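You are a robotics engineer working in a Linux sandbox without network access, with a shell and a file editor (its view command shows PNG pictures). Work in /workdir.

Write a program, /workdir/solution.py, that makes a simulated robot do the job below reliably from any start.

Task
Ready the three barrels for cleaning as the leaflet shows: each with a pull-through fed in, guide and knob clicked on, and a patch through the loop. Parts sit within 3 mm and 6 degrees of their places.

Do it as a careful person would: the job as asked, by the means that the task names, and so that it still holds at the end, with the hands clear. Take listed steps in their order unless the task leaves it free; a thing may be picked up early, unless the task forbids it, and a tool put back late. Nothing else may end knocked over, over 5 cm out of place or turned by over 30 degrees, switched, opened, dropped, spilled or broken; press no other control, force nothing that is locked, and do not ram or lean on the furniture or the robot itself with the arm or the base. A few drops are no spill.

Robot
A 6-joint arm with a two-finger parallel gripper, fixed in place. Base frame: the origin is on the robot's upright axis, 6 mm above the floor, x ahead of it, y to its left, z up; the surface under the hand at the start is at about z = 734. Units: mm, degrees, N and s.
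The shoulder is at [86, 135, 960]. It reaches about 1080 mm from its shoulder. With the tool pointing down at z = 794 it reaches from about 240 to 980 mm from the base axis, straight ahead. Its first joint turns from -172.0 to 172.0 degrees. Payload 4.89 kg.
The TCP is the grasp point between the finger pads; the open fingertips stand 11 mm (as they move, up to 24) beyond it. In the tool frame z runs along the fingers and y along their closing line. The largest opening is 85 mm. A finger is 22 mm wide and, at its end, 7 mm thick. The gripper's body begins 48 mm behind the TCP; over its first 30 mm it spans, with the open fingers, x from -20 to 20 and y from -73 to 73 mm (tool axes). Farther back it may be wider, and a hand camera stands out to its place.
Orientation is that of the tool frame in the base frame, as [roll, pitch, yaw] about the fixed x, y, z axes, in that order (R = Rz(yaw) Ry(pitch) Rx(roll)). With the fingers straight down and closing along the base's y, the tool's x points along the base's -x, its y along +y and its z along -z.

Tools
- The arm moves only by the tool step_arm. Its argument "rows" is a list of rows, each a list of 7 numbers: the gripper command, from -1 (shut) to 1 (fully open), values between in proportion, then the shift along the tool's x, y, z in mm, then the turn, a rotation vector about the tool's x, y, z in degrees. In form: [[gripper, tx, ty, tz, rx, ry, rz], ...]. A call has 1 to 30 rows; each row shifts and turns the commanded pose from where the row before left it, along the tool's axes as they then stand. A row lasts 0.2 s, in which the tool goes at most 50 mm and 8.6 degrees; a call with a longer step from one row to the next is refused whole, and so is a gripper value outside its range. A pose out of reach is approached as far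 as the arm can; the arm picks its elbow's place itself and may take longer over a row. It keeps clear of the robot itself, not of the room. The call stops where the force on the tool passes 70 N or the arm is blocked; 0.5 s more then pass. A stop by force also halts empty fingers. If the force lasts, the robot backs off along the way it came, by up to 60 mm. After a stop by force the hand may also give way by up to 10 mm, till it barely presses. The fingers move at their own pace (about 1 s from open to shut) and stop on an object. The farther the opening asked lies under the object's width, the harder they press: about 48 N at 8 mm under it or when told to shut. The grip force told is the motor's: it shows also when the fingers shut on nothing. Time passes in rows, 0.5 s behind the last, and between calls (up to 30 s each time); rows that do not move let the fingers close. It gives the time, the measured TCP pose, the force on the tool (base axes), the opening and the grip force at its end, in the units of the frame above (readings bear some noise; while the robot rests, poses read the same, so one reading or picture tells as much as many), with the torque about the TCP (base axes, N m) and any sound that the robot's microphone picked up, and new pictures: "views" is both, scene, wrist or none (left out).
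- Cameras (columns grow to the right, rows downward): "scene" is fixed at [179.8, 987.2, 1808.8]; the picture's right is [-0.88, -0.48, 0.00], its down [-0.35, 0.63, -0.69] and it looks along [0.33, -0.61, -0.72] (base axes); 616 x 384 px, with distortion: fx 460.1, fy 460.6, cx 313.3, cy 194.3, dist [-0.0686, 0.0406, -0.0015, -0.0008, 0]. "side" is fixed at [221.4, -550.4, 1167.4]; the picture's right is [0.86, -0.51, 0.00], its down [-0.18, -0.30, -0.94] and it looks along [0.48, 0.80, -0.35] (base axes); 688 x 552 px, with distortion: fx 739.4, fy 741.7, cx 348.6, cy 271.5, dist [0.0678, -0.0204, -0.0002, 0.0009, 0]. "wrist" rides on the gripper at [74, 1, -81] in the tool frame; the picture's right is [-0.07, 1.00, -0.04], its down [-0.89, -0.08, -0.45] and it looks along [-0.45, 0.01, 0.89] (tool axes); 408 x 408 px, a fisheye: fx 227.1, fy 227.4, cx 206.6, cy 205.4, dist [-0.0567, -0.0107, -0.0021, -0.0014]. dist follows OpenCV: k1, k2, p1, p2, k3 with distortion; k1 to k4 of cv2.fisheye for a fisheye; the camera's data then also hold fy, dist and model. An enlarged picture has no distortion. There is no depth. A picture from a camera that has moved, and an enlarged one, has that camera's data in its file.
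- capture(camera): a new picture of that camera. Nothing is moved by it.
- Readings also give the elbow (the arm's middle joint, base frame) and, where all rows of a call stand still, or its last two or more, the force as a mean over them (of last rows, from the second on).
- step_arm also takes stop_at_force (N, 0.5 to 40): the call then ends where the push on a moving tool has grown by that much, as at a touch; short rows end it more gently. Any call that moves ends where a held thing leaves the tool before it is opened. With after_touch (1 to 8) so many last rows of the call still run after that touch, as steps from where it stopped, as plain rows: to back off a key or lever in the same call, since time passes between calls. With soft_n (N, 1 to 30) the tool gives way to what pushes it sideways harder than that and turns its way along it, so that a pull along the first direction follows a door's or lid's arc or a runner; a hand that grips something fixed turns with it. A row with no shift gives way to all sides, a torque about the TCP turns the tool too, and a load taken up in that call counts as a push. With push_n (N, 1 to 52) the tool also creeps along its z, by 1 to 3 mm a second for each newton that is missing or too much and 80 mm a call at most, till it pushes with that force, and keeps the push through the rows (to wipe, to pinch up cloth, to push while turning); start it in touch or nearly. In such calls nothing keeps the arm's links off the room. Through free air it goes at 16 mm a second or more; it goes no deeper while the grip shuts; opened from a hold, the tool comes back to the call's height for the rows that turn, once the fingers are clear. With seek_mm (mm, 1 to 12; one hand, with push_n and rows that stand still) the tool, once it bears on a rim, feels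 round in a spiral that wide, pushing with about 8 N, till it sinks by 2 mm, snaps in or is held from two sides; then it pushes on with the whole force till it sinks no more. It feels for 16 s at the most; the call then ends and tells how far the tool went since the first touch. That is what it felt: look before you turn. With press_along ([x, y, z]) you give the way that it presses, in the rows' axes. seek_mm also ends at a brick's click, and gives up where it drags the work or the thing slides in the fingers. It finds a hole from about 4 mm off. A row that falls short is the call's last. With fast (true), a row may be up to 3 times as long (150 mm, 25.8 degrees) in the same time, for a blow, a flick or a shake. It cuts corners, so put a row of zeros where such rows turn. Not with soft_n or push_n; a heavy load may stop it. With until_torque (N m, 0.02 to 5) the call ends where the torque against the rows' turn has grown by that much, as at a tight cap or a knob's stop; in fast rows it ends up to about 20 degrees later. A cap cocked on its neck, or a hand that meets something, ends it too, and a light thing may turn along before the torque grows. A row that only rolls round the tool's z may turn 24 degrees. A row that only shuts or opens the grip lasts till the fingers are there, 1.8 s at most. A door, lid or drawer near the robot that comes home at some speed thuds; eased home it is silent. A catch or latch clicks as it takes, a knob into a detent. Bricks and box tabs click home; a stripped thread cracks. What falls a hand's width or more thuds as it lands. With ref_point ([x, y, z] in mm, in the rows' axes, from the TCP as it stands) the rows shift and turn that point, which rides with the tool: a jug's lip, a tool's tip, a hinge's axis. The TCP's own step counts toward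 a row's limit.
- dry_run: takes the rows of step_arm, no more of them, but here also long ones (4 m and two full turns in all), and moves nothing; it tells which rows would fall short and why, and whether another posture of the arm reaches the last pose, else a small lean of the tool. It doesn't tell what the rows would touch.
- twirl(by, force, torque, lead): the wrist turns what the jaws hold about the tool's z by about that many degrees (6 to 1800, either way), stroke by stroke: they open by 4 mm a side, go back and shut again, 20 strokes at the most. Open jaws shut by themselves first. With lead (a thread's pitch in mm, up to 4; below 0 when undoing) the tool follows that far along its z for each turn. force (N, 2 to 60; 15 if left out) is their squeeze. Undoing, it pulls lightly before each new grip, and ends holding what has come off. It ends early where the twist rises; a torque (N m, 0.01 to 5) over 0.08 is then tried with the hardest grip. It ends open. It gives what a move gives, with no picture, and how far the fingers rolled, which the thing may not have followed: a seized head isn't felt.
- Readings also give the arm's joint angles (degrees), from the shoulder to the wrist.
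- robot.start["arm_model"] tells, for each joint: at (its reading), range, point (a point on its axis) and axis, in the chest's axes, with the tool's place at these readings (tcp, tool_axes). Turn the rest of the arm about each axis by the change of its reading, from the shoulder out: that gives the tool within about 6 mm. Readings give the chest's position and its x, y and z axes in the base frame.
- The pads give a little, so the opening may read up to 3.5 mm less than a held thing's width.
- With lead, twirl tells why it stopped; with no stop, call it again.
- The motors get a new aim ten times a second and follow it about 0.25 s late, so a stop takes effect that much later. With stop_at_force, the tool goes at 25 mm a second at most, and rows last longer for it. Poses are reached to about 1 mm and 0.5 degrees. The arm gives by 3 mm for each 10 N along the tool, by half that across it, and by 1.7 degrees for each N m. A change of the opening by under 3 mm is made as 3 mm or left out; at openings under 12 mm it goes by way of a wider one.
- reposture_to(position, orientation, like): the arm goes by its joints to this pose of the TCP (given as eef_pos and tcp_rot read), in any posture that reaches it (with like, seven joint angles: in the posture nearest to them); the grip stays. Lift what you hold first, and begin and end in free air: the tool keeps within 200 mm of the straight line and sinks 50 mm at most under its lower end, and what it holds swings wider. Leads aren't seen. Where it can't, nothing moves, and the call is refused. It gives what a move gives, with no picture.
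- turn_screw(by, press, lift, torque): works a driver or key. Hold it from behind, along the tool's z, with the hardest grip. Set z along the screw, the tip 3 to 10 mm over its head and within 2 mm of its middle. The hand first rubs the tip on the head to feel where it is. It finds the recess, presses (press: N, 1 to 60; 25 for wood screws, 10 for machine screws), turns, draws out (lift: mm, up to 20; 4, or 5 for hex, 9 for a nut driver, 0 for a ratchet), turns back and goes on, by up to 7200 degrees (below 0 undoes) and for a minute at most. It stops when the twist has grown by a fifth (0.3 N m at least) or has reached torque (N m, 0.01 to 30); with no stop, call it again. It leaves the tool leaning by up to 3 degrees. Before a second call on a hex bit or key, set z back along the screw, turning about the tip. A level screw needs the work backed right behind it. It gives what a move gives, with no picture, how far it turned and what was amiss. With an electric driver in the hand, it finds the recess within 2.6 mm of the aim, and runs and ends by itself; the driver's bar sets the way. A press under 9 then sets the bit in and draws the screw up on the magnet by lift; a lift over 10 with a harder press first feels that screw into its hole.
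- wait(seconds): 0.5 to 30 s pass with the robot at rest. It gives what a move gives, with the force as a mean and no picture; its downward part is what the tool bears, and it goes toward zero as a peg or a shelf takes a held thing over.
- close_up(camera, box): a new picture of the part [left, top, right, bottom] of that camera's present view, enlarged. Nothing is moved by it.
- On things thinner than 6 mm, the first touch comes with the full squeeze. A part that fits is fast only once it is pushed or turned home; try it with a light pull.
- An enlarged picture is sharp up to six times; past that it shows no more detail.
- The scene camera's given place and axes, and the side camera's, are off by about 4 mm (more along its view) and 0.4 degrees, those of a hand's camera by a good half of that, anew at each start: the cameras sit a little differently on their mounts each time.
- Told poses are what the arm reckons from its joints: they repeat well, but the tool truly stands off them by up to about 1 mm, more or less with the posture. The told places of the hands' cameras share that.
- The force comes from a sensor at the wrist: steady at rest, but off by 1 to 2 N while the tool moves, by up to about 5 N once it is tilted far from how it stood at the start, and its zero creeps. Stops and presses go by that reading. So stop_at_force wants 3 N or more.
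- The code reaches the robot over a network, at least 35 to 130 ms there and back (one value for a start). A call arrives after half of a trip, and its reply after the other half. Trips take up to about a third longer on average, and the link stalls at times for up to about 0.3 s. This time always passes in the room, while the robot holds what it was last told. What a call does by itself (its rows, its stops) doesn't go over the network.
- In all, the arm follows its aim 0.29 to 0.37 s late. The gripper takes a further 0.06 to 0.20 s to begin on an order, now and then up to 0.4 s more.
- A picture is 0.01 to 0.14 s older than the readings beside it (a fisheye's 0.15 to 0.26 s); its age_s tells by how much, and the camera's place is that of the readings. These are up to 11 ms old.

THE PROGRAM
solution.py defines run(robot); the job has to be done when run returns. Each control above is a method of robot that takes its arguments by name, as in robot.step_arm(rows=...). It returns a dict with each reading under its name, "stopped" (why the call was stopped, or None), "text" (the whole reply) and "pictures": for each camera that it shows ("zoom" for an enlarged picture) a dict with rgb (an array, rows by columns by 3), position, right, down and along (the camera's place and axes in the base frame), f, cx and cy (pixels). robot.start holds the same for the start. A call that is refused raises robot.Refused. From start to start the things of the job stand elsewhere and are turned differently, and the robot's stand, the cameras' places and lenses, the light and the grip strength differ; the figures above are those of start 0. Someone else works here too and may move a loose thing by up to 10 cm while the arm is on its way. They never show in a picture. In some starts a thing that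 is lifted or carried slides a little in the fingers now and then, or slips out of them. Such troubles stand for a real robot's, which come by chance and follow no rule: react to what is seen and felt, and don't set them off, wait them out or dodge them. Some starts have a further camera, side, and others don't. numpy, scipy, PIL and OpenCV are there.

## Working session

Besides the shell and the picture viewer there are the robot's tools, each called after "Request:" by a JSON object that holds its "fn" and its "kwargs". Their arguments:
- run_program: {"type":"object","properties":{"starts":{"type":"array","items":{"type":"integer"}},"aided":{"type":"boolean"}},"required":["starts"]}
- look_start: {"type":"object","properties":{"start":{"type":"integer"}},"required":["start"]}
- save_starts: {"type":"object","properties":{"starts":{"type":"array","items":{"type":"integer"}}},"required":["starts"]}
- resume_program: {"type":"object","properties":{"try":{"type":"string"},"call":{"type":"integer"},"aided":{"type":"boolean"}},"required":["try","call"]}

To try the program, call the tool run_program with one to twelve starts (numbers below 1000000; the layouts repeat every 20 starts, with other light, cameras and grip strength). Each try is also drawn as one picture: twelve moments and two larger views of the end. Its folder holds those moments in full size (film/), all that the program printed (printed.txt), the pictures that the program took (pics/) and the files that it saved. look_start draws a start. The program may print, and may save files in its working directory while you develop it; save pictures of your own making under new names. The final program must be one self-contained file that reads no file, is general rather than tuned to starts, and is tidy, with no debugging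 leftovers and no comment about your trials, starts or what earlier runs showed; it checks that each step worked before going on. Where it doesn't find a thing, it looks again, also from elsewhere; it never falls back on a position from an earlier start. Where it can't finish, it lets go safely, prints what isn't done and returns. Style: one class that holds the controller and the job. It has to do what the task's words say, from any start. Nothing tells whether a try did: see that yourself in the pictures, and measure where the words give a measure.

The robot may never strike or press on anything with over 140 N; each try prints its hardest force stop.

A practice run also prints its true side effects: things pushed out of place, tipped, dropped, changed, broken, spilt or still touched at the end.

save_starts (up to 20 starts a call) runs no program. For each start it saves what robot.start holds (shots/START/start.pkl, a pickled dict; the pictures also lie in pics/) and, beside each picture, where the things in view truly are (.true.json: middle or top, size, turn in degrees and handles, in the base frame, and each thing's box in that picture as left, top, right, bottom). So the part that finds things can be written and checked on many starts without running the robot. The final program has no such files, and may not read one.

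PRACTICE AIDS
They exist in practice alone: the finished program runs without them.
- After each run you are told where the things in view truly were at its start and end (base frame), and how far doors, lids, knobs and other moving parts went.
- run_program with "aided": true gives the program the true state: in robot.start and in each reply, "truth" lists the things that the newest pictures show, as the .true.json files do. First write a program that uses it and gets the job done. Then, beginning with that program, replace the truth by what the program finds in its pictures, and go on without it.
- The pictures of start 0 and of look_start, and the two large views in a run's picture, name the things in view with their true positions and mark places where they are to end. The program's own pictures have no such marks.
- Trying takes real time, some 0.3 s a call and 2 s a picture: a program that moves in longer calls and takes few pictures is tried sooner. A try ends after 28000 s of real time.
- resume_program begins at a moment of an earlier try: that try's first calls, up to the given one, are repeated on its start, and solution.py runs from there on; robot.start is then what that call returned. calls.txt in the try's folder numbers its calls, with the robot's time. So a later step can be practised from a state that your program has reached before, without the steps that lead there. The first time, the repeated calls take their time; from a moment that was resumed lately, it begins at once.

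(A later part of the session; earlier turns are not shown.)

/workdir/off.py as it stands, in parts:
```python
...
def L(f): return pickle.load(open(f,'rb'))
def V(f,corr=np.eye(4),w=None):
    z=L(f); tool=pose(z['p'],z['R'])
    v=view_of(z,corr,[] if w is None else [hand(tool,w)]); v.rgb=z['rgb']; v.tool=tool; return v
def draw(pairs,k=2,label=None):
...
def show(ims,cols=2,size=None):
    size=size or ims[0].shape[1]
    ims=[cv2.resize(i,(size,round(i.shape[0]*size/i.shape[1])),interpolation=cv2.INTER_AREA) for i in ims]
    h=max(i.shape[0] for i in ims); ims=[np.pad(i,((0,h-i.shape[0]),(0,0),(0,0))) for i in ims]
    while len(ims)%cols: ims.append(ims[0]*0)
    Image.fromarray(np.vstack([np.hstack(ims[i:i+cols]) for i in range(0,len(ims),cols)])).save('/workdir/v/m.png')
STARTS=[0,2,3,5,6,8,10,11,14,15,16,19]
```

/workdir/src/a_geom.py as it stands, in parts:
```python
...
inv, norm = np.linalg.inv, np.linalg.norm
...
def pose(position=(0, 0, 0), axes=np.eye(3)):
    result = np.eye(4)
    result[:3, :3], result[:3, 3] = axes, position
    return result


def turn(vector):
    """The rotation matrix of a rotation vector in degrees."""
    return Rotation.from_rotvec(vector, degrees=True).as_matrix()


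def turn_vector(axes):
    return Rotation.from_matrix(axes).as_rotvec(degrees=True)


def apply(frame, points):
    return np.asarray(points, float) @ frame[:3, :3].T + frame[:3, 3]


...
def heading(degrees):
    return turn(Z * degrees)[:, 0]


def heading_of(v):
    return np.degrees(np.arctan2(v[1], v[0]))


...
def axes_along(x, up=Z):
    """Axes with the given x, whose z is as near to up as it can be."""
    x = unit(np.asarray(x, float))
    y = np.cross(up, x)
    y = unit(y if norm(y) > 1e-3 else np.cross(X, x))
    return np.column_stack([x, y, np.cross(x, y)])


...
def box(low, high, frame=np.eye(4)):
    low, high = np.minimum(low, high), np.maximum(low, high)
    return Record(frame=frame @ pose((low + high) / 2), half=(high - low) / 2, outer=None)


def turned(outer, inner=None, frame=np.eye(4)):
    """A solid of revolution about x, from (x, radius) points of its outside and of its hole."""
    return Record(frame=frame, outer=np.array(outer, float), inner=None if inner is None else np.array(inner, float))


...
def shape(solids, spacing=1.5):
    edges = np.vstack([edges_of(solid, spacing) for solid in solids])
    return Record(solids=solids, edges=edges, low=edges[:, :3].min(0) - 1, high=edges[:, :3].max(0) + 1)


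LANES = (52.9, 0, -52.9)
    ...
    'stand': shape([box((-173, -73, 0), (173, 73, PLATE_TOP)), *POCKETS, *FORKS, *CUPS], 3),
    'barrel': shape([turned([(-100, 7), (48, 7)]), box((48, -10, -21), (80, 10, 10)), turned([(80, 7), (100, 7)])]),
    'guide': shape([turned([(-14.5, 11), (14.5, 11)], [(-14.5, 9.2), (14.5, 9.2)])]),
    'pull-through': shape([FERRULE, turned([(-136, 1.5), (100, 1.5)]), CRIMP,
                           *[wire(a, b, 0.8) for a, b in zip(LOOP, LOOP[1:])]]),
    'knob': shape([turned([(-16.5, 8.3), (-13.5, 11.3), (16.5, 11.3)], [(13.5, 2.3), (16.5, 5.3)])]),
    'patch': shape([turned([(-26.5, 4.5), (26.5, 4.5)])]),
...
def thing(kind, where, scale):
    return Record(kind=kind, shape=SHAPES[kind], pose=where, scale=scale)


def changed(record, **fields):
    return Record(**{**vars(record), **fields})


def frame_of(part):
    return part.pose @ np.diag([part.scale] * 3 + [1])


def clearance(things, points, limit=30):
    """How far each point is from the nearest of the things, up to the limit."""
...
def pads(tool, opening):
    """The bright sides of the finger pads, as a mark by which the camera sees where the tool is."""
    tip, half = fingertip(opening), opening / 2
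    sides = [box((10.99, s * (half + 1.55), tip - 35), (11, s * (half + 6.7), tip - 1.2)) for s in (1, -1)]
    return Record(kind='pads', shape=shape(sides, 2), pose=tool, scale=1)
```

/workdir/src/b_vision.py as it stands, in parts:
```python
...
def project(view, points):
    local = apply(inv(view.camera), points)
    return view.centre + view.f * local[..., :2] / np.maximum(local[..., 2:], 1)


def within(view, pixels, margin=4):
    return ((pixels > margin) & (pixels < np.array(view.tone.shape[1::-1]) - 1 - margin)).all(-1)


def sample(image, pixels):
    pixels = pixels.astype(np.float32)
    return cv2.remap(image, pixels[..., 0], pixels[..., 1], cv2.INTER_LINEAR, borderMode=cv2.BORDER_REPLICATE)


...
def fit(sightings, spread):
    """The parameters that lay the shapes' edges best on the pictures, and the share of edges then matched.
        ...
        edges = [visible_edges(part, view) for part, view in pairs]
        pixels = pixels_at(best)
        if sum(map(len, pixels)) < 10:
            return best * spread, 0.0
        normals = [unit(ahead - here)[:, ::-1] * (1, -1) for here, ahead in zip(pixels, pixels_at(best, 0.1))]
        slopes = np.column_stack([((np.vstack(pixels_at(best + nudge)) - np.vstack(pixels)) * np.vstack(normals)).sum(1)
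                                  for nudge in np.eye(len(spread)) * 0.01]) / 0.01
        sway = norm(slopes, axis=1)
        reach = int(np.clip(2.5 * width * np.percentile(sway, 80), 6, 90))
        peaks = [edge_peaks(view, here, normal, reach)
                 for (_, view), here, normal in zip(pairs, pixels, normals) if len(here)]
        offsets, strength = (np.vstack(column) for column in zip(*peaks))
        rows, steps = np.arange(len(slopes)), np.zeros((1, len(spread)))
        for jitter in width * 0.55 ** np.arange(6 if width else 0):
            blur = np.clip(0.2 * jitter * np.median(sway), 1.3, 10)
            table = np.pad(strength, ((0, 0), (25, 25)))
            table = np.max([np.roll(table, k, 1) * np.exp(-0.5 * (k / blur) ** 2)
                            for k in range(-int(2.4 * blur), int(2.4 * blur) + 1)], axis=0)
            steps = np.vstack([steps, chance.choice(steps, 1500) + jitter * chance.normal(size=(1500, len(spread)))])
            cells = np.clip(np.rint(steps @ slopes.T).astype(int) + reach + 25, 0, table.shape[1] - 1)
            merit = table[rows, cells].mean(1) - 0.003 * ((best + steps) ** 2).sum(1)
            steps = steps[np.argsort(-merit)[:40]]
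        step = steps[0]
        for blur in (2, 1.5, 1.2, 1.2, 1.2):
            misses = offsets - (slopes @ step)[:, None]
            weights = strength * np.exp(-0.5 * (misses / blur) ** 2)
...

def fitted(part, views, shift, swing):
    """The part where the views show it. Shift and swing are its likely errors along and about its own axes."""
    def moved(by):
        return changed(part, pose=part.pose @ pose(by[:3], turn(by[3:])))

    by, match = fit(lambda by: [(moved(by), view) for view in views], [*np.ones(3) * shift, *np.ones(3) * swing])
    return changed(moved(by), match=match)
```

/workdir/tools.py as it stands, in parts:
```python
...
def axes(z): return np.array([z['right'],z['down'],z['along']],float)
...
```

View /workdir/v/m.png

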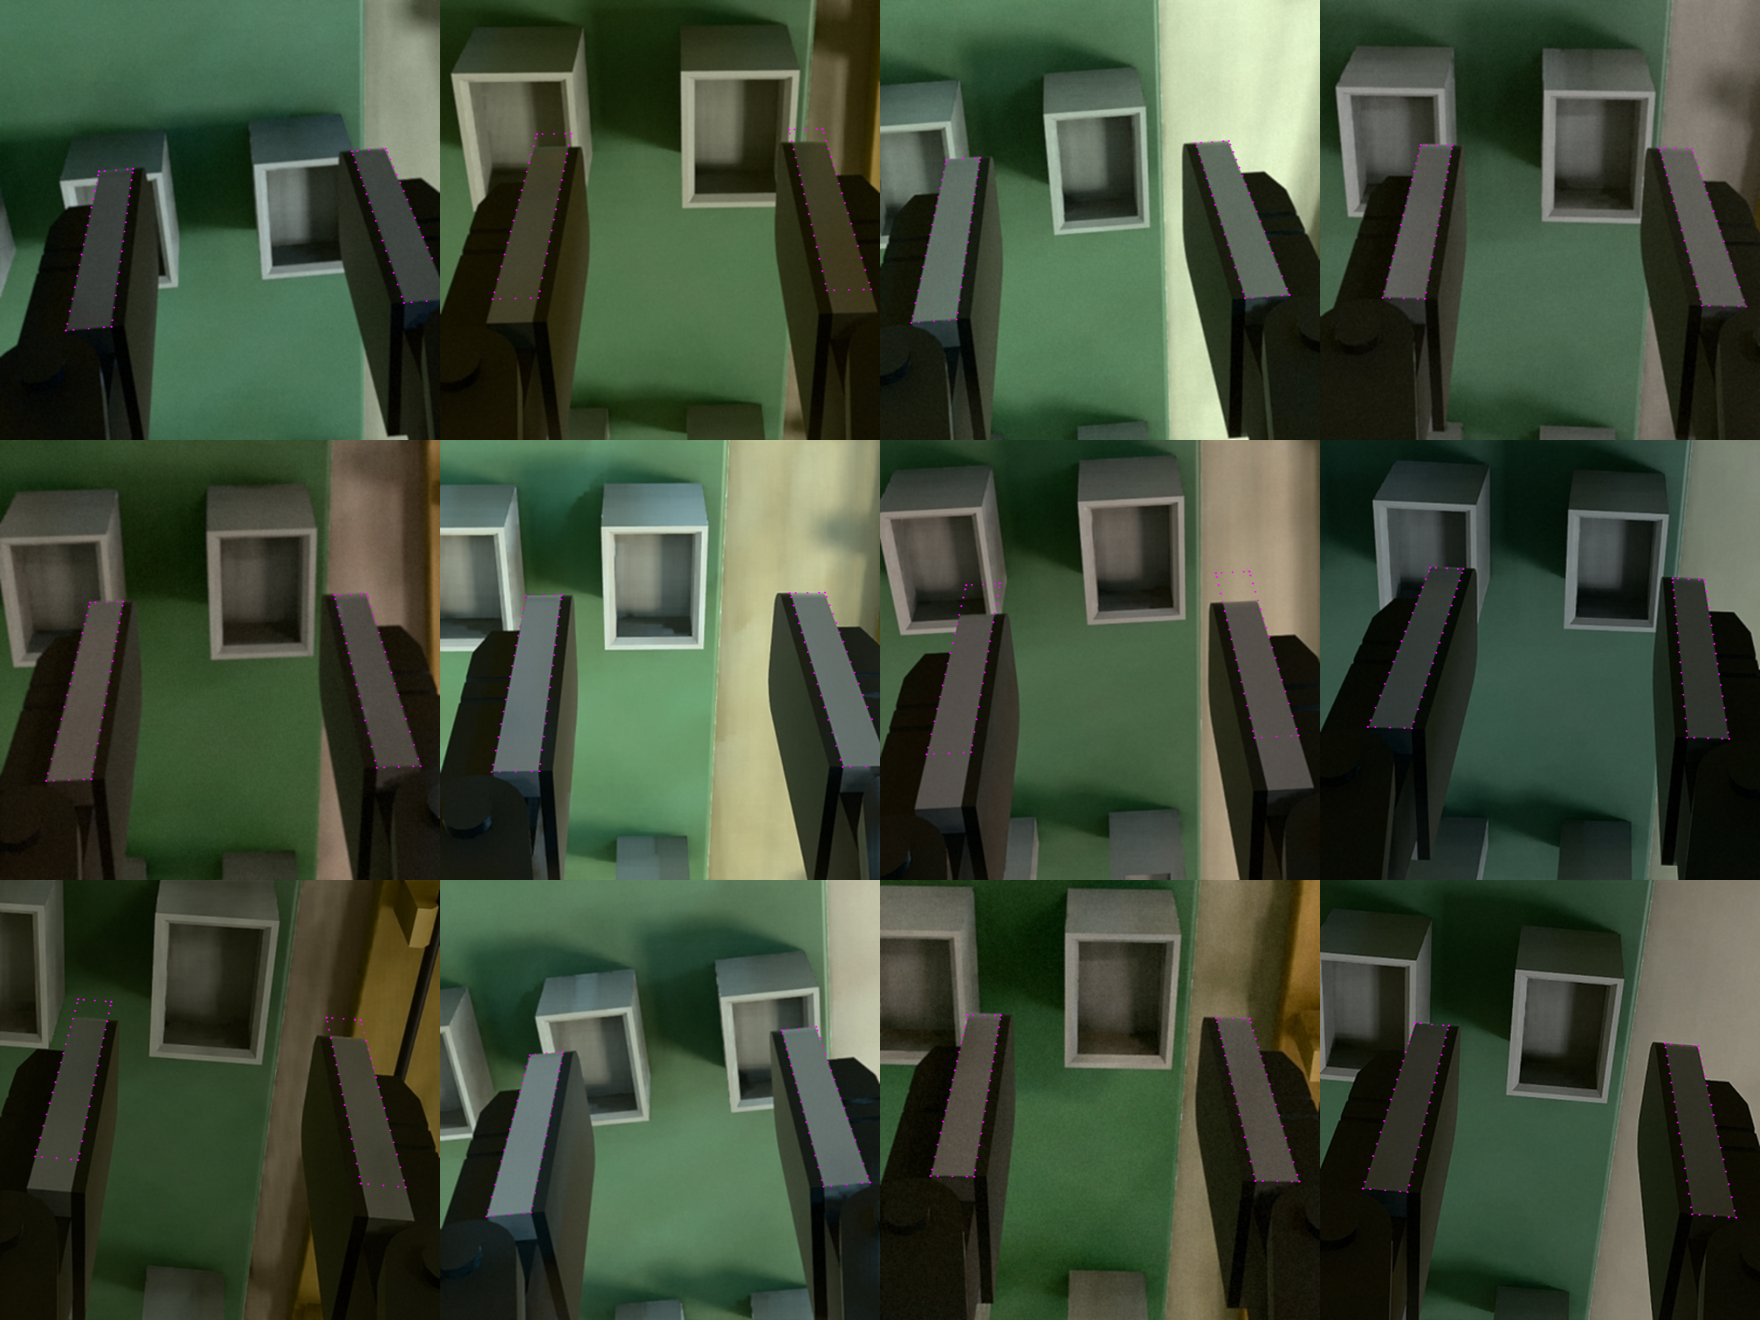

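```bash
cd /workdir && python3 - <<'EOF'
s=open('src/b_vision.py').read()
s=s.replace("np.percentile(sway, 80)","sway.max()")
s=s.replace("""            blur = np.clip(0.2 * jitter * np.median(sway), 1.3, 10)
""","""            blur = np.clip(0.2 * jitter * sway, 1.3, 10)[:, None]
""").replace("range(-int(2.4 * blur), int(2.4 * blur) + 1)","range(-int(2.4 * blur.max()), int(2.4 * blur.max()) + 1)")
open('src/b_vision.py','w').write(s)
s=open('src/a_geom.py').read()
s=s.replace("tip - 35), (11, s * (half + 6.7), tip - 1.2))","tip - 35.8), (11, s * (half + 6.7), tip - 2))")
open('src/a_geom.py','w').write(s)
EOF
python3 t.py; cp t.py calib.py
cat > t.py <<'EOF'
from off import *
C,SP,sc=L('cal.pkl')[0]; d='runs/003_start0/'
TT=json.load(open('runs/016_start0/truth.json'))
def near(name,v):
    c=[t for t in TT if t['name']==name]; return min(c,key=lambda t:norm(project(v,t['centre'])-204))
ims=[]
vs=[V(d+'guide%s.pkl'%k,C) for k in 'ABT']; t=near('bore guide',vs[0])
a=vs[0].camera[:3,3]-t['centre']; a[2]=0
g=fitted(thing('guide',pose(t['centre'],axes_along(-a)),sc),vs,2,(0,3,8)); print(g.pose[:3,3],t['centre'],heading_of(g.pose[:3,0]),g.pose[2,0],g.match); ims+=draw([(g,v) for v in vs[:2]],3)
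vs=[V(d+'knob%s.pkl'%k,C) for k in 'ABT']; t=near('pull knob',vs[0])
a=vs[0].camera[:3,3]-t['centre']; a[2]=0
g=fitted(thing('knob',pose(t['centre'],axes_along(a)),sc),vs,2,(0,3,8)); print(g.pose[:3,3],t['centre'],heading_of(g.pose[:3,0]),g.pose[2,0],g.match); ims+=draw([(g,v) for v in vs[:2]],3)
show([i[180:1020,330:1000] for i in ims],4,480)
EOF
python3 t.py
```

```text
0 0.6 [-0.27 -0.4  -0.12] 0.62 0.999 [ 2.2  -3.71 -0.19  0.17  0.03] [0.02 0.05 0.01] 0.91
2 0.71 [-1.27 -0.84 -1.08] 0.01 1.0019 [ 0.1  -2.38 -0.3   0.31 -0.1 ] [ 3.35 -0.2  -0.  ] 0.91
3 0.64 [-1.61  0.96 -0.11] 0.38 1.0013 [ 2.07  0.4  -0.14  0.16 -0.04] [ 0.47 -0.07 -0.01] 0.96
5 0.65 [-0.77  0.04  0.27] -0.44 1.0001 [ 3.41 -3.63  0.    0.04 -0.06] [-2.66 -0.07 -0.01] 0.94
6 0.61 [-1.86  0.14  0.12] 0.06 1.0005 [ 4.45 -1.1  -0.21  0.16 -0.2 ] [ 1.18 -0.15 -0.01] 0.92
8 0.69 [-0.4  -0.44 -0.35] 0.21 0.9972 [ 0.35 -3.33 -0.02  0.25 -0.08] [ 2.81 -0.04  0.01] 0.89
10 0.66 [-0.61 -0.47 -1.74] 0.56 0.9977 [ 1.11 -1.17 -0.14  0.22  0.14] [ 6.83 -0.11 -0.01] 0.94
11 0.69 [0.27 0.9  0.25] 0.07 1.001 [ 1.77 -1.   -0.1   0.12 -0.06] [-2.73 -0.01  0.  ] 0.93
14 0.7 [-1.11 -0.3   0.23] 0.09 0.9983 [-0.3  -1.06 -0.2  -0.06 -0.05] [ 4.31  0.01 -0.01] 0.94
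15 0.66 [-0.5  -0.1  -0.33] 0.12 1.0015 [ 2.64 -1.73 -0.17 -0.02  0.13] [-0.11 -0.17 -0.01] 0.95
16 0.64 [ 0.14  0.36 -0.21] -0.07 1.0019 [ 3.25 -2.18 -0.4  -0.03 -0.08] [-3.03 -0.02  0.01] 0.9
19 0.7 [-0.57 -0.19 -1.48] -0.24 1.0014 [ 3.91 -1.06 -0.17 -0.09  0.  ] [-0.43  0.17 -0.  ] 0.91
[707.27 -97.28 752.65] [707.0, -97.0, 753.0] 99.29846762554439 0.012676022423656308 0.4723321474524362
[569.74 422.48 752.8 ] [570.0, 423.0, 754.0] 81.11025167962411 0.007796556518254799 0.5241736555288546
```

View /workdir/v/m.png

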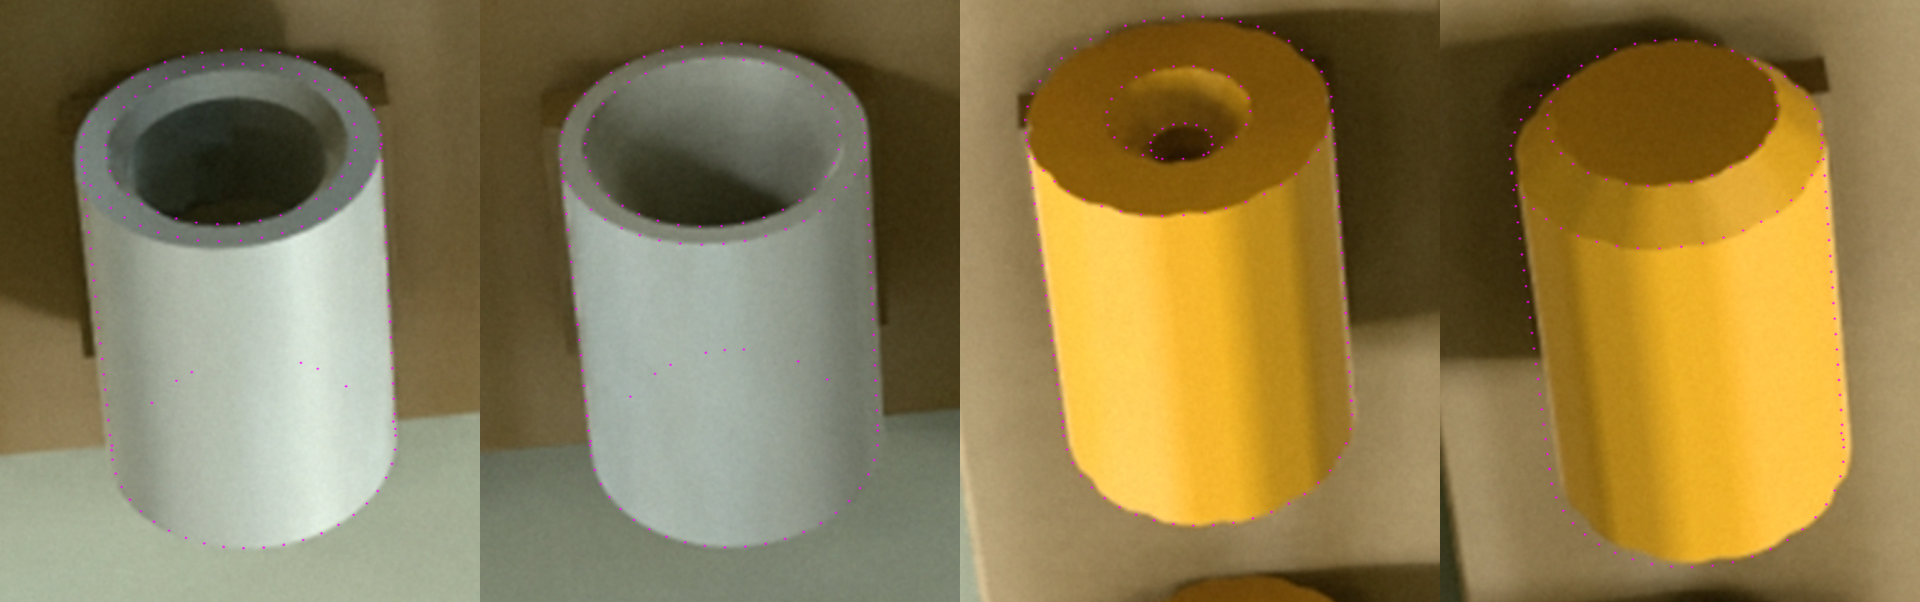

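```bash
cd /workdir && python3 - <<'EOF'
s=open('src/b_vision.py').read()
s=s[:s.index("def fitted(")]+'''def wobbled(views, by, correction=np.eye(4)):
    """The views with their cameras corrected and each turned a little, as their told poses bear noise."""
    return [changed(view, camera=view.camera @ correction @ pose(axes=turn([*wobble, 0])))
            for view, wobble in zip(views, np.reshape(by, (-1, 2)))]


def fitted(part, views, shift, swing, wobble=0.07):
    """The part where the views show it. Shift and swing are its likely errors along and about its own axes."""
    def moved(by):
        return changed(part, pose=part.pose @ pose(by[:3], turn(by[3:6])))

    by, match = fit(lambda by: [(moved(by), view) for view in wobbled(views, by[6:])],
                    [*np.ones(3) * shift, *np.ones(3) * swing, *[wobble] * 2 * len(views)])
    return changed(moved(by), match=match)
'''
open('src/b_vision.py','w').write(s)
EOF
cat > dims.py <<'EOF'
from off import *
def dims(part,views,feats,free=(.3,.3,.3,0,.3,.3)):
    """feats: ('c',x,r) circle, ('s',x0,x1,r) cylinder sides, ('b',lo,hi) box"""
    items=[];sp=[]
    for f in feats:
        if f[0]=='c': S=shape([turned([(0,f[2]),(1e-3,f[2]+1e-3)])],1); sp+=[.5,.3]
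        elif f[0]=='s': S=shape([turned([(f[1],f[3]),(f[2],f[3])])],1); S.edges=S.edges[S.edges[:,6]!=0]; sp+=[.3]
        else: c=(np.array(f[1])+f[2])/2; S=shape([box(f[1]-c,f[2]-c)],1); sp+=[.5]*5
        items.append(S)
    n=len(sp); out=[]
    def sg(q):
        P=frame_of(changed(part,pose=part.pose@pose(q[n:n+3],turn(q[n+3:n+6])))); i=0; ths=[]; out.clear()
        for f,S in zip(feats,items):
            if f[0]=='c': k=1+q[i+1]/f[2]; A=pose((f[1]+q[i],0,0),np.diag([1,k,k])); out.append(('c',round(f[1]+q[i],2),round(f[2]*k,2))); i+=2
            elif f[0]=='s': k=1+q[i]/f[3]; A=pose(axes=np.diag([1,k,k])); out.append(('s',round(f[3]*k,2))); i+=1
            else:
                c=(np.array(f[1])+f[2])/2; h=f[2]-c; c=c+[q[i],0,q[i+1]]; A=pose(c,np.diag(1+q[i+2:i+5]/h)); h=h+q[i+2:i+5]; out.append(('b',c-h,c+h)); i+=5
            ths.append(Record(shape=S,pose=P@A,scale=1))
        return [(t,changed(v,blockers=v.blockers+[part])) for v in wobbled(views,q[n+6:]) for t in ths]
    q,m=fit(sg,sp+list(free)+[.07]*2*len(views)); pr=sg(q); print(part.kind,round(m,2),q[n:n+6],' '.join(str(tuple(str(x) for x in o)).replace("'",'') for o in out)); return pr
EOF
cat > t.py <<'EOF'
from dims import *
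import off
def hid(view, points, things):
    shares = np.concatenate([np.geomspace(0.003, 0.1, 14), np.arange(0.12, 0.8, 0.02)])
    return clearance(things, points[:, None] + (view.camera[:3, 3] - points)[:, None] * shares[:, None], 0).min(1) < -0.7
off.hidden=hid
C,SP,sc=L('cal.pkl')[0]; d='runs/003_start0/'
TT=json.load(open('runs/016_start0/truth.json'))
def near(name,v):
    c=[t for t in TT if t['name']==name]; return min(c,key=lambda t:norm(project(v,t['centre'])-204))
ims=[]
vs=[V(d+'guide%s.pkl'%k,C) for k in 'ABT']; t=near('bore guide',vs[0])
a=vs[0].camera[:3,3]-t['centre']; a[2]=0
g=fitted(thing('guide',pose(t['centre'],axes_along(-a)),sc),vs,2,(0,3,8)); print(g.pose[:3,3],t['centre'],heading_of(g.pose[:3,0]),g.pose[2,0],g.match)
dims(g,vs,[('c',-14.5,11),('c',14.5,11),('s',-14,14,11),('c',-14.5,8.7),('c',-12.5,7.2),('c',14.5,9.3)])
vs=[V(d+'knob%s.pkl'%k,C) for k in 'ABT']; t=near('pull knob',vs[0])
a=vs[0].camera[:3,3]-t['centre']; a[2]=0
g=fitted(thing('knob',pose(t['centre'],axes_along(a)),sc),vs,2,(0,3,8)); print(g.pose[:3,3],t['centre'],heading_of(g.pose[:3,0]),g.pose[2,0],g.match)
dims(g,vs,[('c',-16.5,8.3),('c',-13.5,11.3),('s',-13,16,11.3),('c',16.5,11.3),('c',16.5,5.3),('c',13.5,2.3)])
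d='runs/004_start0/'
vs=[V(d+k+'.pkl',C,85) for k in 'bl0 bl1 bl2 mz0 mz1 mz2'.split()]
for t in [t for t in TT if t['name']=='pistol barrel']:
    g=fitted(thing('barrel',pose(np.array(t['centre'])+[0,0,5.4],turn(Z*t['yaw'])),sc),vs,1.5,(2,.5,1)); print(g.pose[:3,3],t['centre'],turn_vector(turn(-Z*t['yaw'])@g.pose[:3,:3]),g.match)
    pr=dims(g,vs,[('c',-100,7),('s',-98,47,7),('b',(48,-10,-21),(80,10,10)),('s',81,99,7),('c',100,7)],(.01,.3,.3,1,.1,.1))
    if not ims: ims+=draw(pr)
show(ims,3,640)
EOF
python3 t.py
```

```text
[707.48 -97.45 753.03] [707.0, -97.0, 753.0] 100.31898582258722 0.005777122119513274 0.47351915772386954
guide 0.6 [-0.07  0.06 -0.2   0.    0.19 -0.65] (c, -14.29, 11.22) (c, 14.37, 11.15) (s, 11.26) (c, -14.44, 8.75) (c, -12.86, 7.2) (c, 14.53, 9.4)
[569.71 422.52 752.15] [570.0, 423.0, 754.0] 81.81032558503789 -0.0028815681268775616 0.6404385179325538
knob 0.7 [-0.   -0.01  0.31  0.   -0.1  -0.03] (c, -16.47, 8.11) (c, -13.39, 11.16) (s, 11.3) (c, 16.33, 11.12) (c, 16.65, 5.4) (c, 13.37, 2.22)
[667.29 470.82 761.18] [667.0, 471.0, 757.0] [-0.92 -0.34 -0.65] 0.6319360705971295
barrel 0.78 [-0.    0.   -0.11  0.91  0.02 -0.05] (c, -100.0, 7.0) (s, 6.94) (b, [ 47.36 -10.24 -19.64], [79.97 10.24 10.09]) (s, 6.89) (c, 100.19, 7.07)
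[710.43 472.29 761.63] [710.0, 472.0, 757.0] [ 0.46 -0.34 -0.72] 0.5629438691259931
barrel 0.74 [-0.    0.03 -0.31 -0.11  0.1   0.02] (c, -99.74, 7.01) (s, 6.99) (b, [ 47.07 -10.16 -19.38], [79.65 10.16 10.1 ]) (s, 6.87) (c, 99.92, 7.05)
[771.92 491.99 762.07] [772.0, 492.0, 757.0] [ 0.04 -0.09  0.18] 0.7226150481132301
barrel 0.77 [-0.    0.   -0.02  0.02 -0.    0.  ] (c, -100.0, 7.0) (s, 7.01) (b, [ 48.    -9.99 -21.  ], [79.82  9.99 10.  ]) (s, 7.0) (c, 100.0, 7.0)
```

View /workdir/v/m.png

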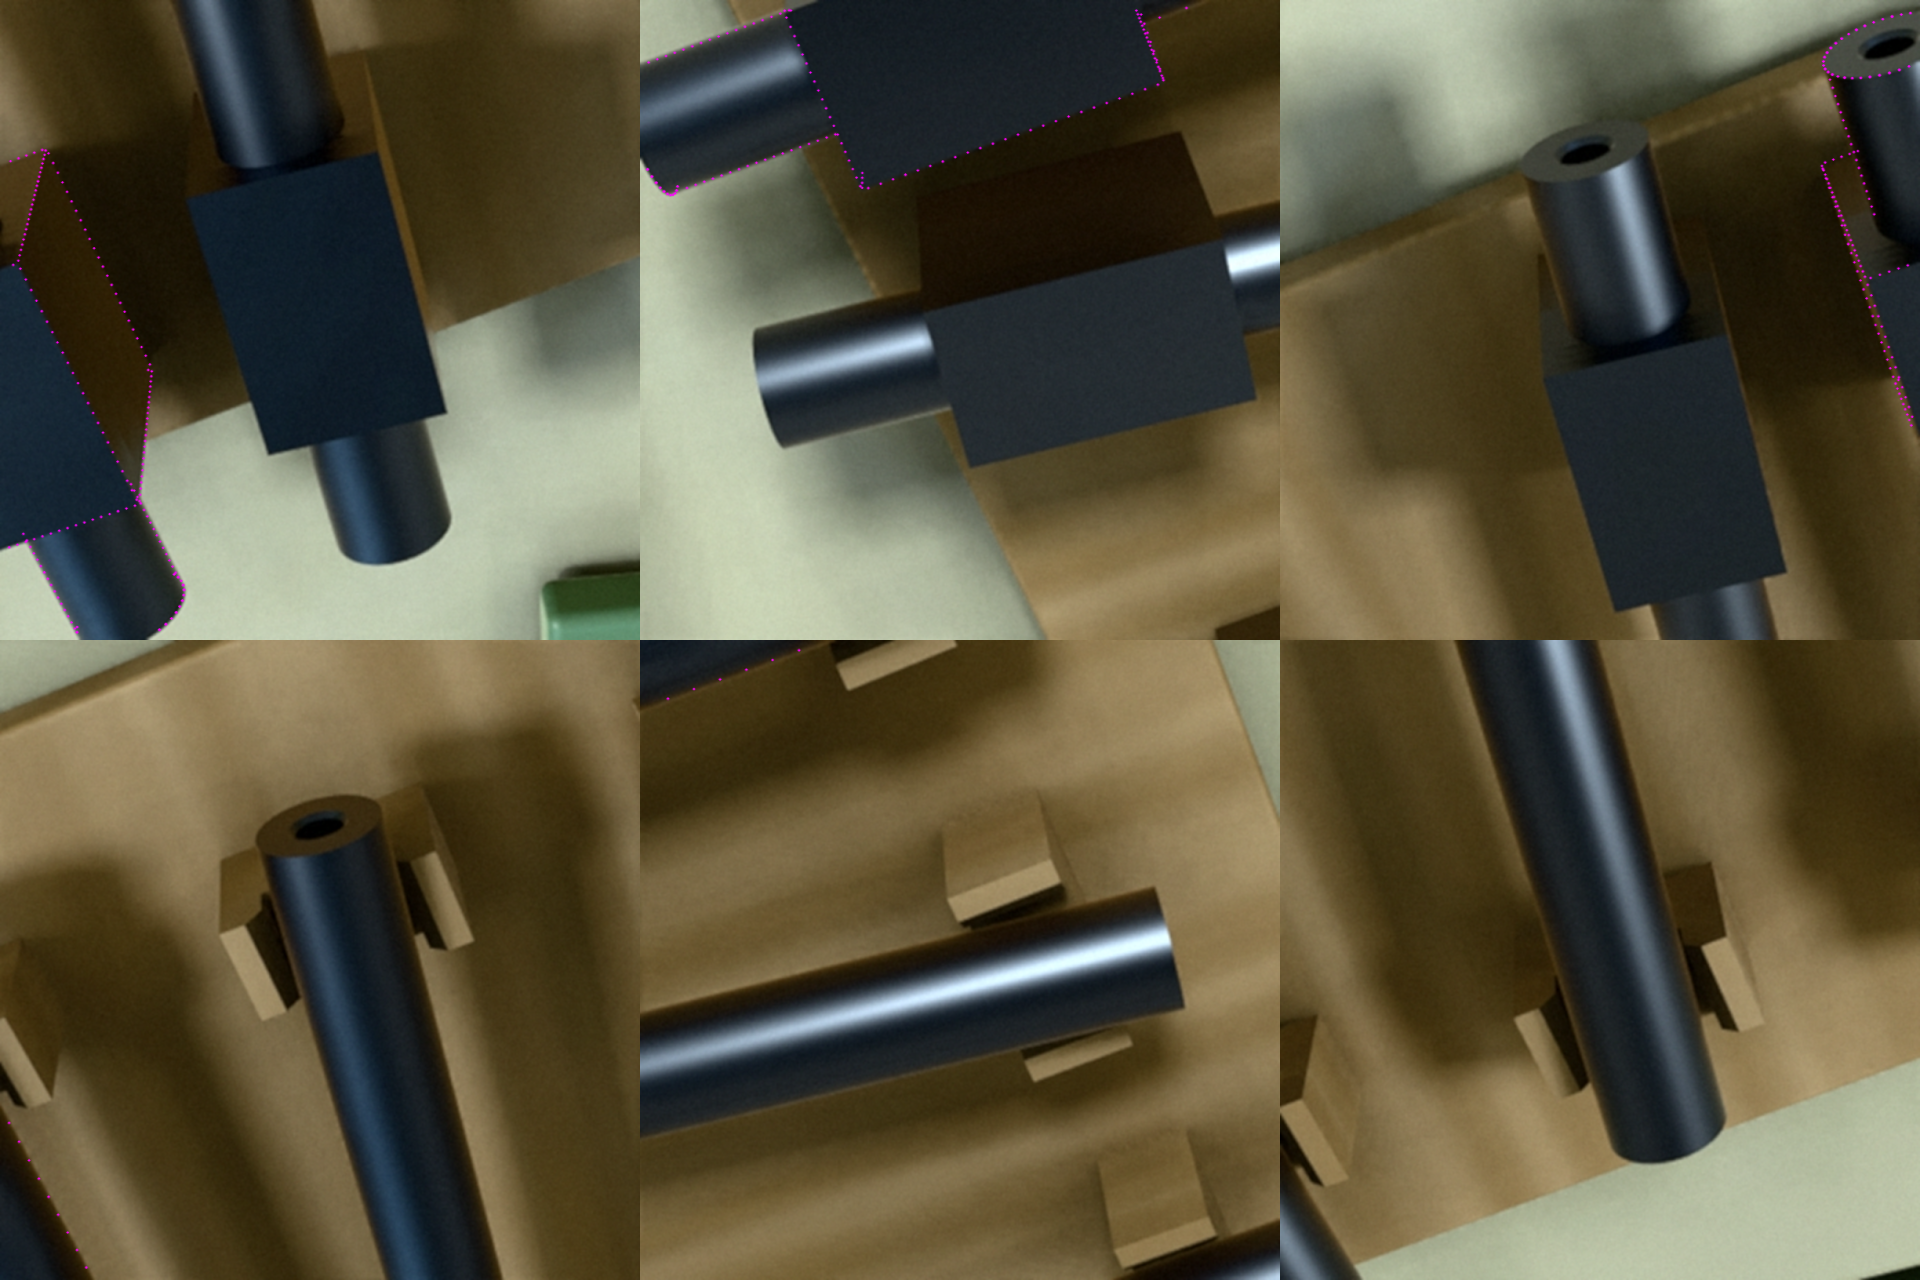

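```bash
cd /workdir && python3 - <<'EOF'
s=open('src/a_geom.py').read()
s=s.replace("shape([turned([(-100, 7), (48, 7)]), box((48, -10, -21), (80, 10, 10)), turned([(80, 7), (100, 7)])])","shape([turned([(-100, 7), (100, 7)]), box((47.3, -10.2, -20), (79.9, 10.2, 10.1))])")
s=s.replace("turned([(-14.5, 11), (14.5, 11)], [(-14.5, 9.2), (14.5, 9.2)])","turned([(-14.4, 11.25), (14.4, 11.25)],\n                           [(-14.4, 8.75), (-12.85, 7.2), (-3.4, 7.2), (-3.3, 3), (14.4, 9.4)])")
s=s.replace("[(-16.5, 8.3), (-13.5, 11.3), (16.5, 11.3)], [(13.5, 2.3), (16.5, 5.3)]","[(-16.5, 8.1), (-13.4, 11.25), (16.5, 11.25)], [(13.3, 2.2), (16.5, 5.4)]")
open('src/a_geom.py','w').write(s)
EOF
cat > t.py <<'EOF'
from off import *
cal=L('cal.pkl'); ims=[]
for n in STARTS:
    C,SP,sc=cal[n]; d='runs/016_start%d/'%n; TT=json.load(open(d+'truth.json')); st=thing('stand',SP,sc)
    v=V(d+'st1.pkl',C); P=[(46.5+x,l+y,36) for l in LANES for x in range(-18,19,3) for y in (-13,13)]
    white=np.median(sample(v.rgb,project(v,apply(frame_of(st),P))[None])[0],0); wb=white/white.mean()
    vs=[V(d+'sv%d.pkl'%i,C) for i in range(6)]; out='%2d w%s'%(n,white.astype(int))
    for name in ('pull knob','bore guide','rolled patch'):
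        cs=[]
        for t in TT:
            if t['name']==name:
                v=min(vs,key=lambda v:abs(project(v,t['centre'])-204).max()); u=project(v,t['centre']).round().astype(int)
                r=2 if 'patch' in name else 6
                cs.append(np.median(v.rgb[u[1]-r:u[1]+r+1,u[0]-r:u[0]+r+1].reshape(-1,3),0)/wb)
                im=cv2.getRectSubPix(v.rgb,(70,70),tuple(map(float,u))); ims.append(cv2.resize(np.clip(im/wb,0,255).astype(np.uint8),(105,105)))
        out+=' %s %s'%(name[-4:],np.median(cs,0).astype(int))
    c=np.mean([t['centre'] for t in TT if t['name']=='pull-through'],0)+[14,0,-15]; v=min(vs,key=lambda v:abs(project(v,c)-204).max()); u=project(v,c).round().astype(int)
    print(out,'wood',(np.median(v.rgb[u[1]-3:u[1]+4,u[0]-9:u[0]+9].reshape(-1,3),0)/wb).astype(int))
show(ims,18)
EOF
python3 t.py
```

```text
 0 w[141 154 149] knob [237 164  61] uide [166 161 154] atch [109 127 140] wood [127 101  69]
 2 w[148 150 125] knob [134 109   3] uide [194 184 177] atch [100 118 124] wood [115  94  46]
 3 w[171 191 172] knob [243 175  42] uide [183 182 170] atch [134 162 168] wood [199 160 122]
 5 w[147 148 144] knob [188 140  49] uide [201 196 186] atch [149 173 184] wood [151 127  77]
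 6 w[120 115 104] knob [126  97   1] uide [150 144 140] atch [108 129 138] wood [125 103  63]
 8 w[199 216 201] knob [201 157  70] uide [231 219 208] atch [181 209 235] wood [184 151  85]
10 w[146 137 127] knob [178 123  36] uide [206 200 189] atch [ 99 124 135] wood [131 103  64]
11 w[106 115 114] knob [152 118  28] uide [114 112 101] atch [74 90 89] wood [117  91  55]
14 w[111 111  94] knob [116  93   1] uide [127 126 115] atch [101 117 126] wood [91 74 30]
15 w[146 154 140] knob [224 145  51] uide [174 173 169] atch [123 150 169] wood [142 110  77]
16 w[150 145 130] knob [146 100   0] uide [167 160 153] atch [115 139 151] wood [129 100  43]
19 w[109 111 105] knob [183 144   6] uide [128 122 113] atch [ 86 101 106] wood [119  95  68]
```

View /workdir/v/m.png

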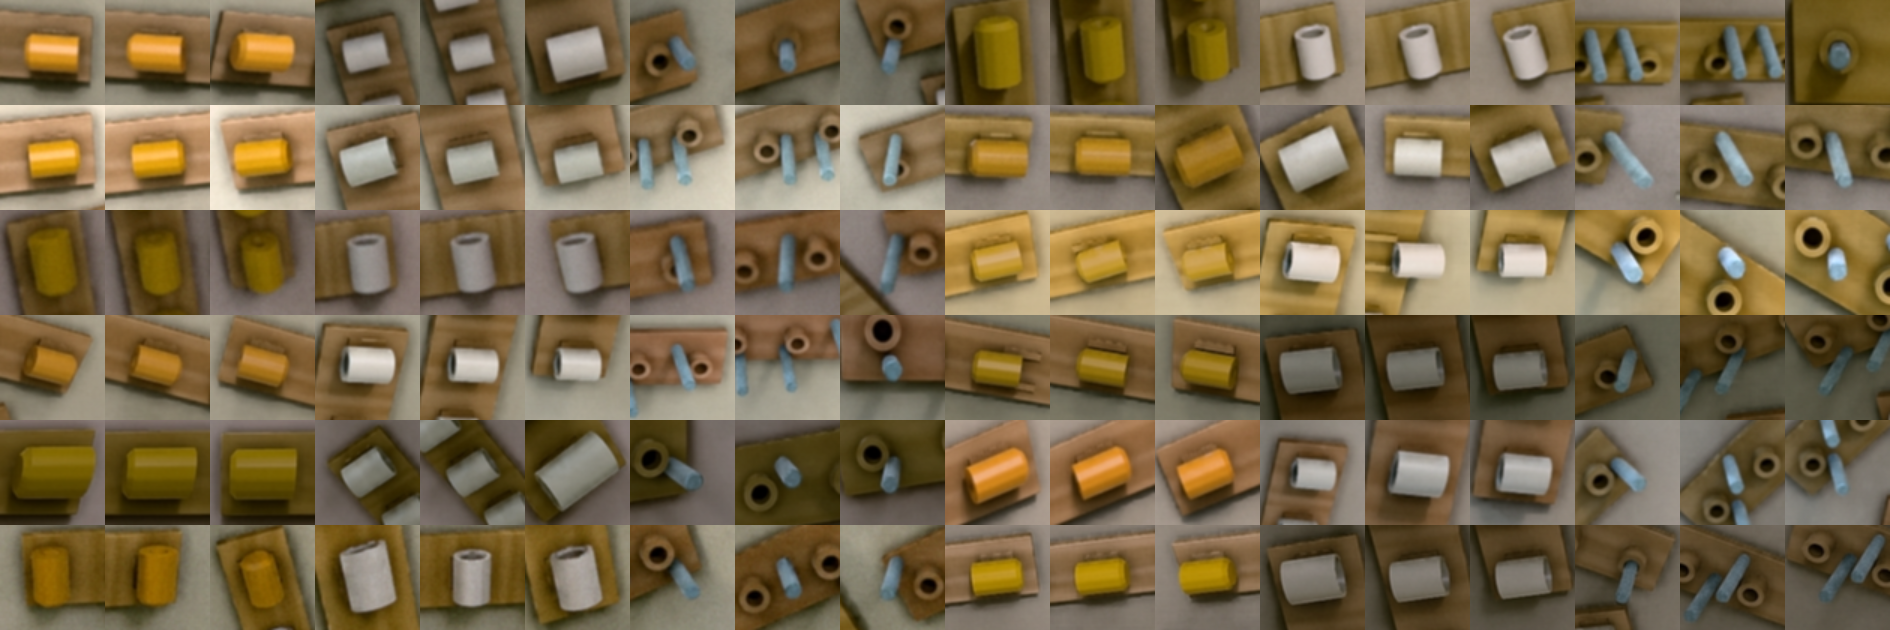

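```bash
cd /workdir && cat > src/c_search.py <<'EOF'


# ---------------------------------------------------------------- searching

# For each kind: what makes it stand out, its length and width from above, and its height over the table.
LOOKS = {
    'stand': (lambda r, g, b: np.clip(np.log(g / r), 0, 0.3), 346, 146, 12),
    'barrel': (lambda r, g, b: -np.log(r), 200, 14, 29),
    'guide': (lambda r, g, b: np.log(np.minimum(r, b)), 31, 22, 20),
    'pull-through': (lambda r, g, b: -np.log(r), 236, 4, 23),
    'knob': (lambda r, g, b: np.log(np.maximum(np.minimum(r, 1.6 * g) - b, 30)), 35, 22, 20),
    'patch': (lambda r, g, b: np.clip(np.log(b / np.maximum(r, 0.85 * g)) - 0.04, 0, 0.2), 14, 14, 40),
}


def plan_view(views, feature, height, corner, size, cell):
    """The views' feature, laid out on a level plane as if seen from above; not a number where none shows it."""
    columns, rows = np.meshgrid(np.arange(size), np.arange(size))
    points = np.dstack([corner[0] + columns * cell, corner[1] + rows * cell, np.full(rows.shape, height)])
    layers = []
    for view in views:
        pixels = project(view, points)
        layer = sample(feature(*np.moveaxis(np.exp(view.tone), 2, 0)).astype(np.float32), pixels)
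        layers.append(np.where(within(view, pixels, 1), layer, np.nan))
    return layers


def bars(image, length, width):
    """For each cell: how well a bar of that size (in cells) stands out there from all its sides, and its heading."""
    size = len(image)
    length, width, rim = int(length) | 1, int(width) | 1, int(np.clip(width / 4, 3, 7)) | 1
    best, headings = np.zeros_like(image), np.zeros_like(image)
    for degrees in np.arange(0, 180, np.clip(60 * rim / length, 1.25, 10)):
        warp = cv2.getRotationMatrix2D((size / 2, size / 2), degrees, 1)
        turned_image = cv2.warpAffine(image, warp, (size, size), borderValue=np.nan)
        known = np.isfinite(turned_image).astype(np.float32)
        values = np.nan_to_num(turned_image)

        def mean(window):
            share = cv2.blur(known, window)
            return np.where(share > 0.8, cv2.blur(values, window) / np.maximum(share, 0.1), np.nan)

        inside, side, end = mean((length, width)), mean((length, rim)), mean((rim, width))
        beside, beyond = (width + rim) // 2, (length + rim) // 2 + 1
        sides = inside - np.maximum(np.roll(side, beside, 0), np.roll(side, -beside, 0))
        ends = inside - np.maximum(np.roll(end, beyond, 1), np.roll(end, -beyond, 1))
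        score = np.nan_to_num(np.minimum(sides, 0.5 * sides + 0.5 * ends) * (ends > 0))
        score = cv2.warpAffine(score, warp, (size, size), flags=cv2.WARP_INVERSE_MAP | cv2.INTER_LINEAR)
        headings[score > best] = degrees
        best = np.maximum(best, score)
    return best, headings
EOF
cat > t.py <<'EOF'
from off import *
cal=L('cal.pkl'); ims=[]
for n in STARTS:
    C,SP,sc=cal[n]; d='runs/016_start%d/'%n
    vs=[V(d+'sv%d.pkl'%i,C) for i in range(6)]
    xs,ys=np.meshgrid(np.arange(-560,640,2.),np.arange(330,-330,-2.)); P=apply(SP,np.dstack([xs,ys,xs*0+10])); out=np.zeros((*xs.shape,3),np.uint8); bd=xs*0+1e9
    for v in vs:
        u=project(v,P); dd=np.where(within(v,u),norm(P[...,:2]-v.camera[:2,3],axis=2),1e9); m=dd<bd; out[m]=sample(v.rgb,u)[m]; bd=np.minimum(bd,dd)
    for x in range(-500,601,100): cv2.line(out,((x+560)//2,0),((x+560)//2,8),(255,0,255),1)
    for l in LANES: cv2.line(out,(int(560+170*sc)//2,int(330-l*sc)//2),(int(560+423*sc)//2,int(330-l*sc)//2),(255,0,0),1)
    cv2.putText(out,str(n),(3,325),0,.6,(255,255,0),2); ims.append(out)
show(ims,3)
EOF
python3 t.py
```

```text
(no output)
```

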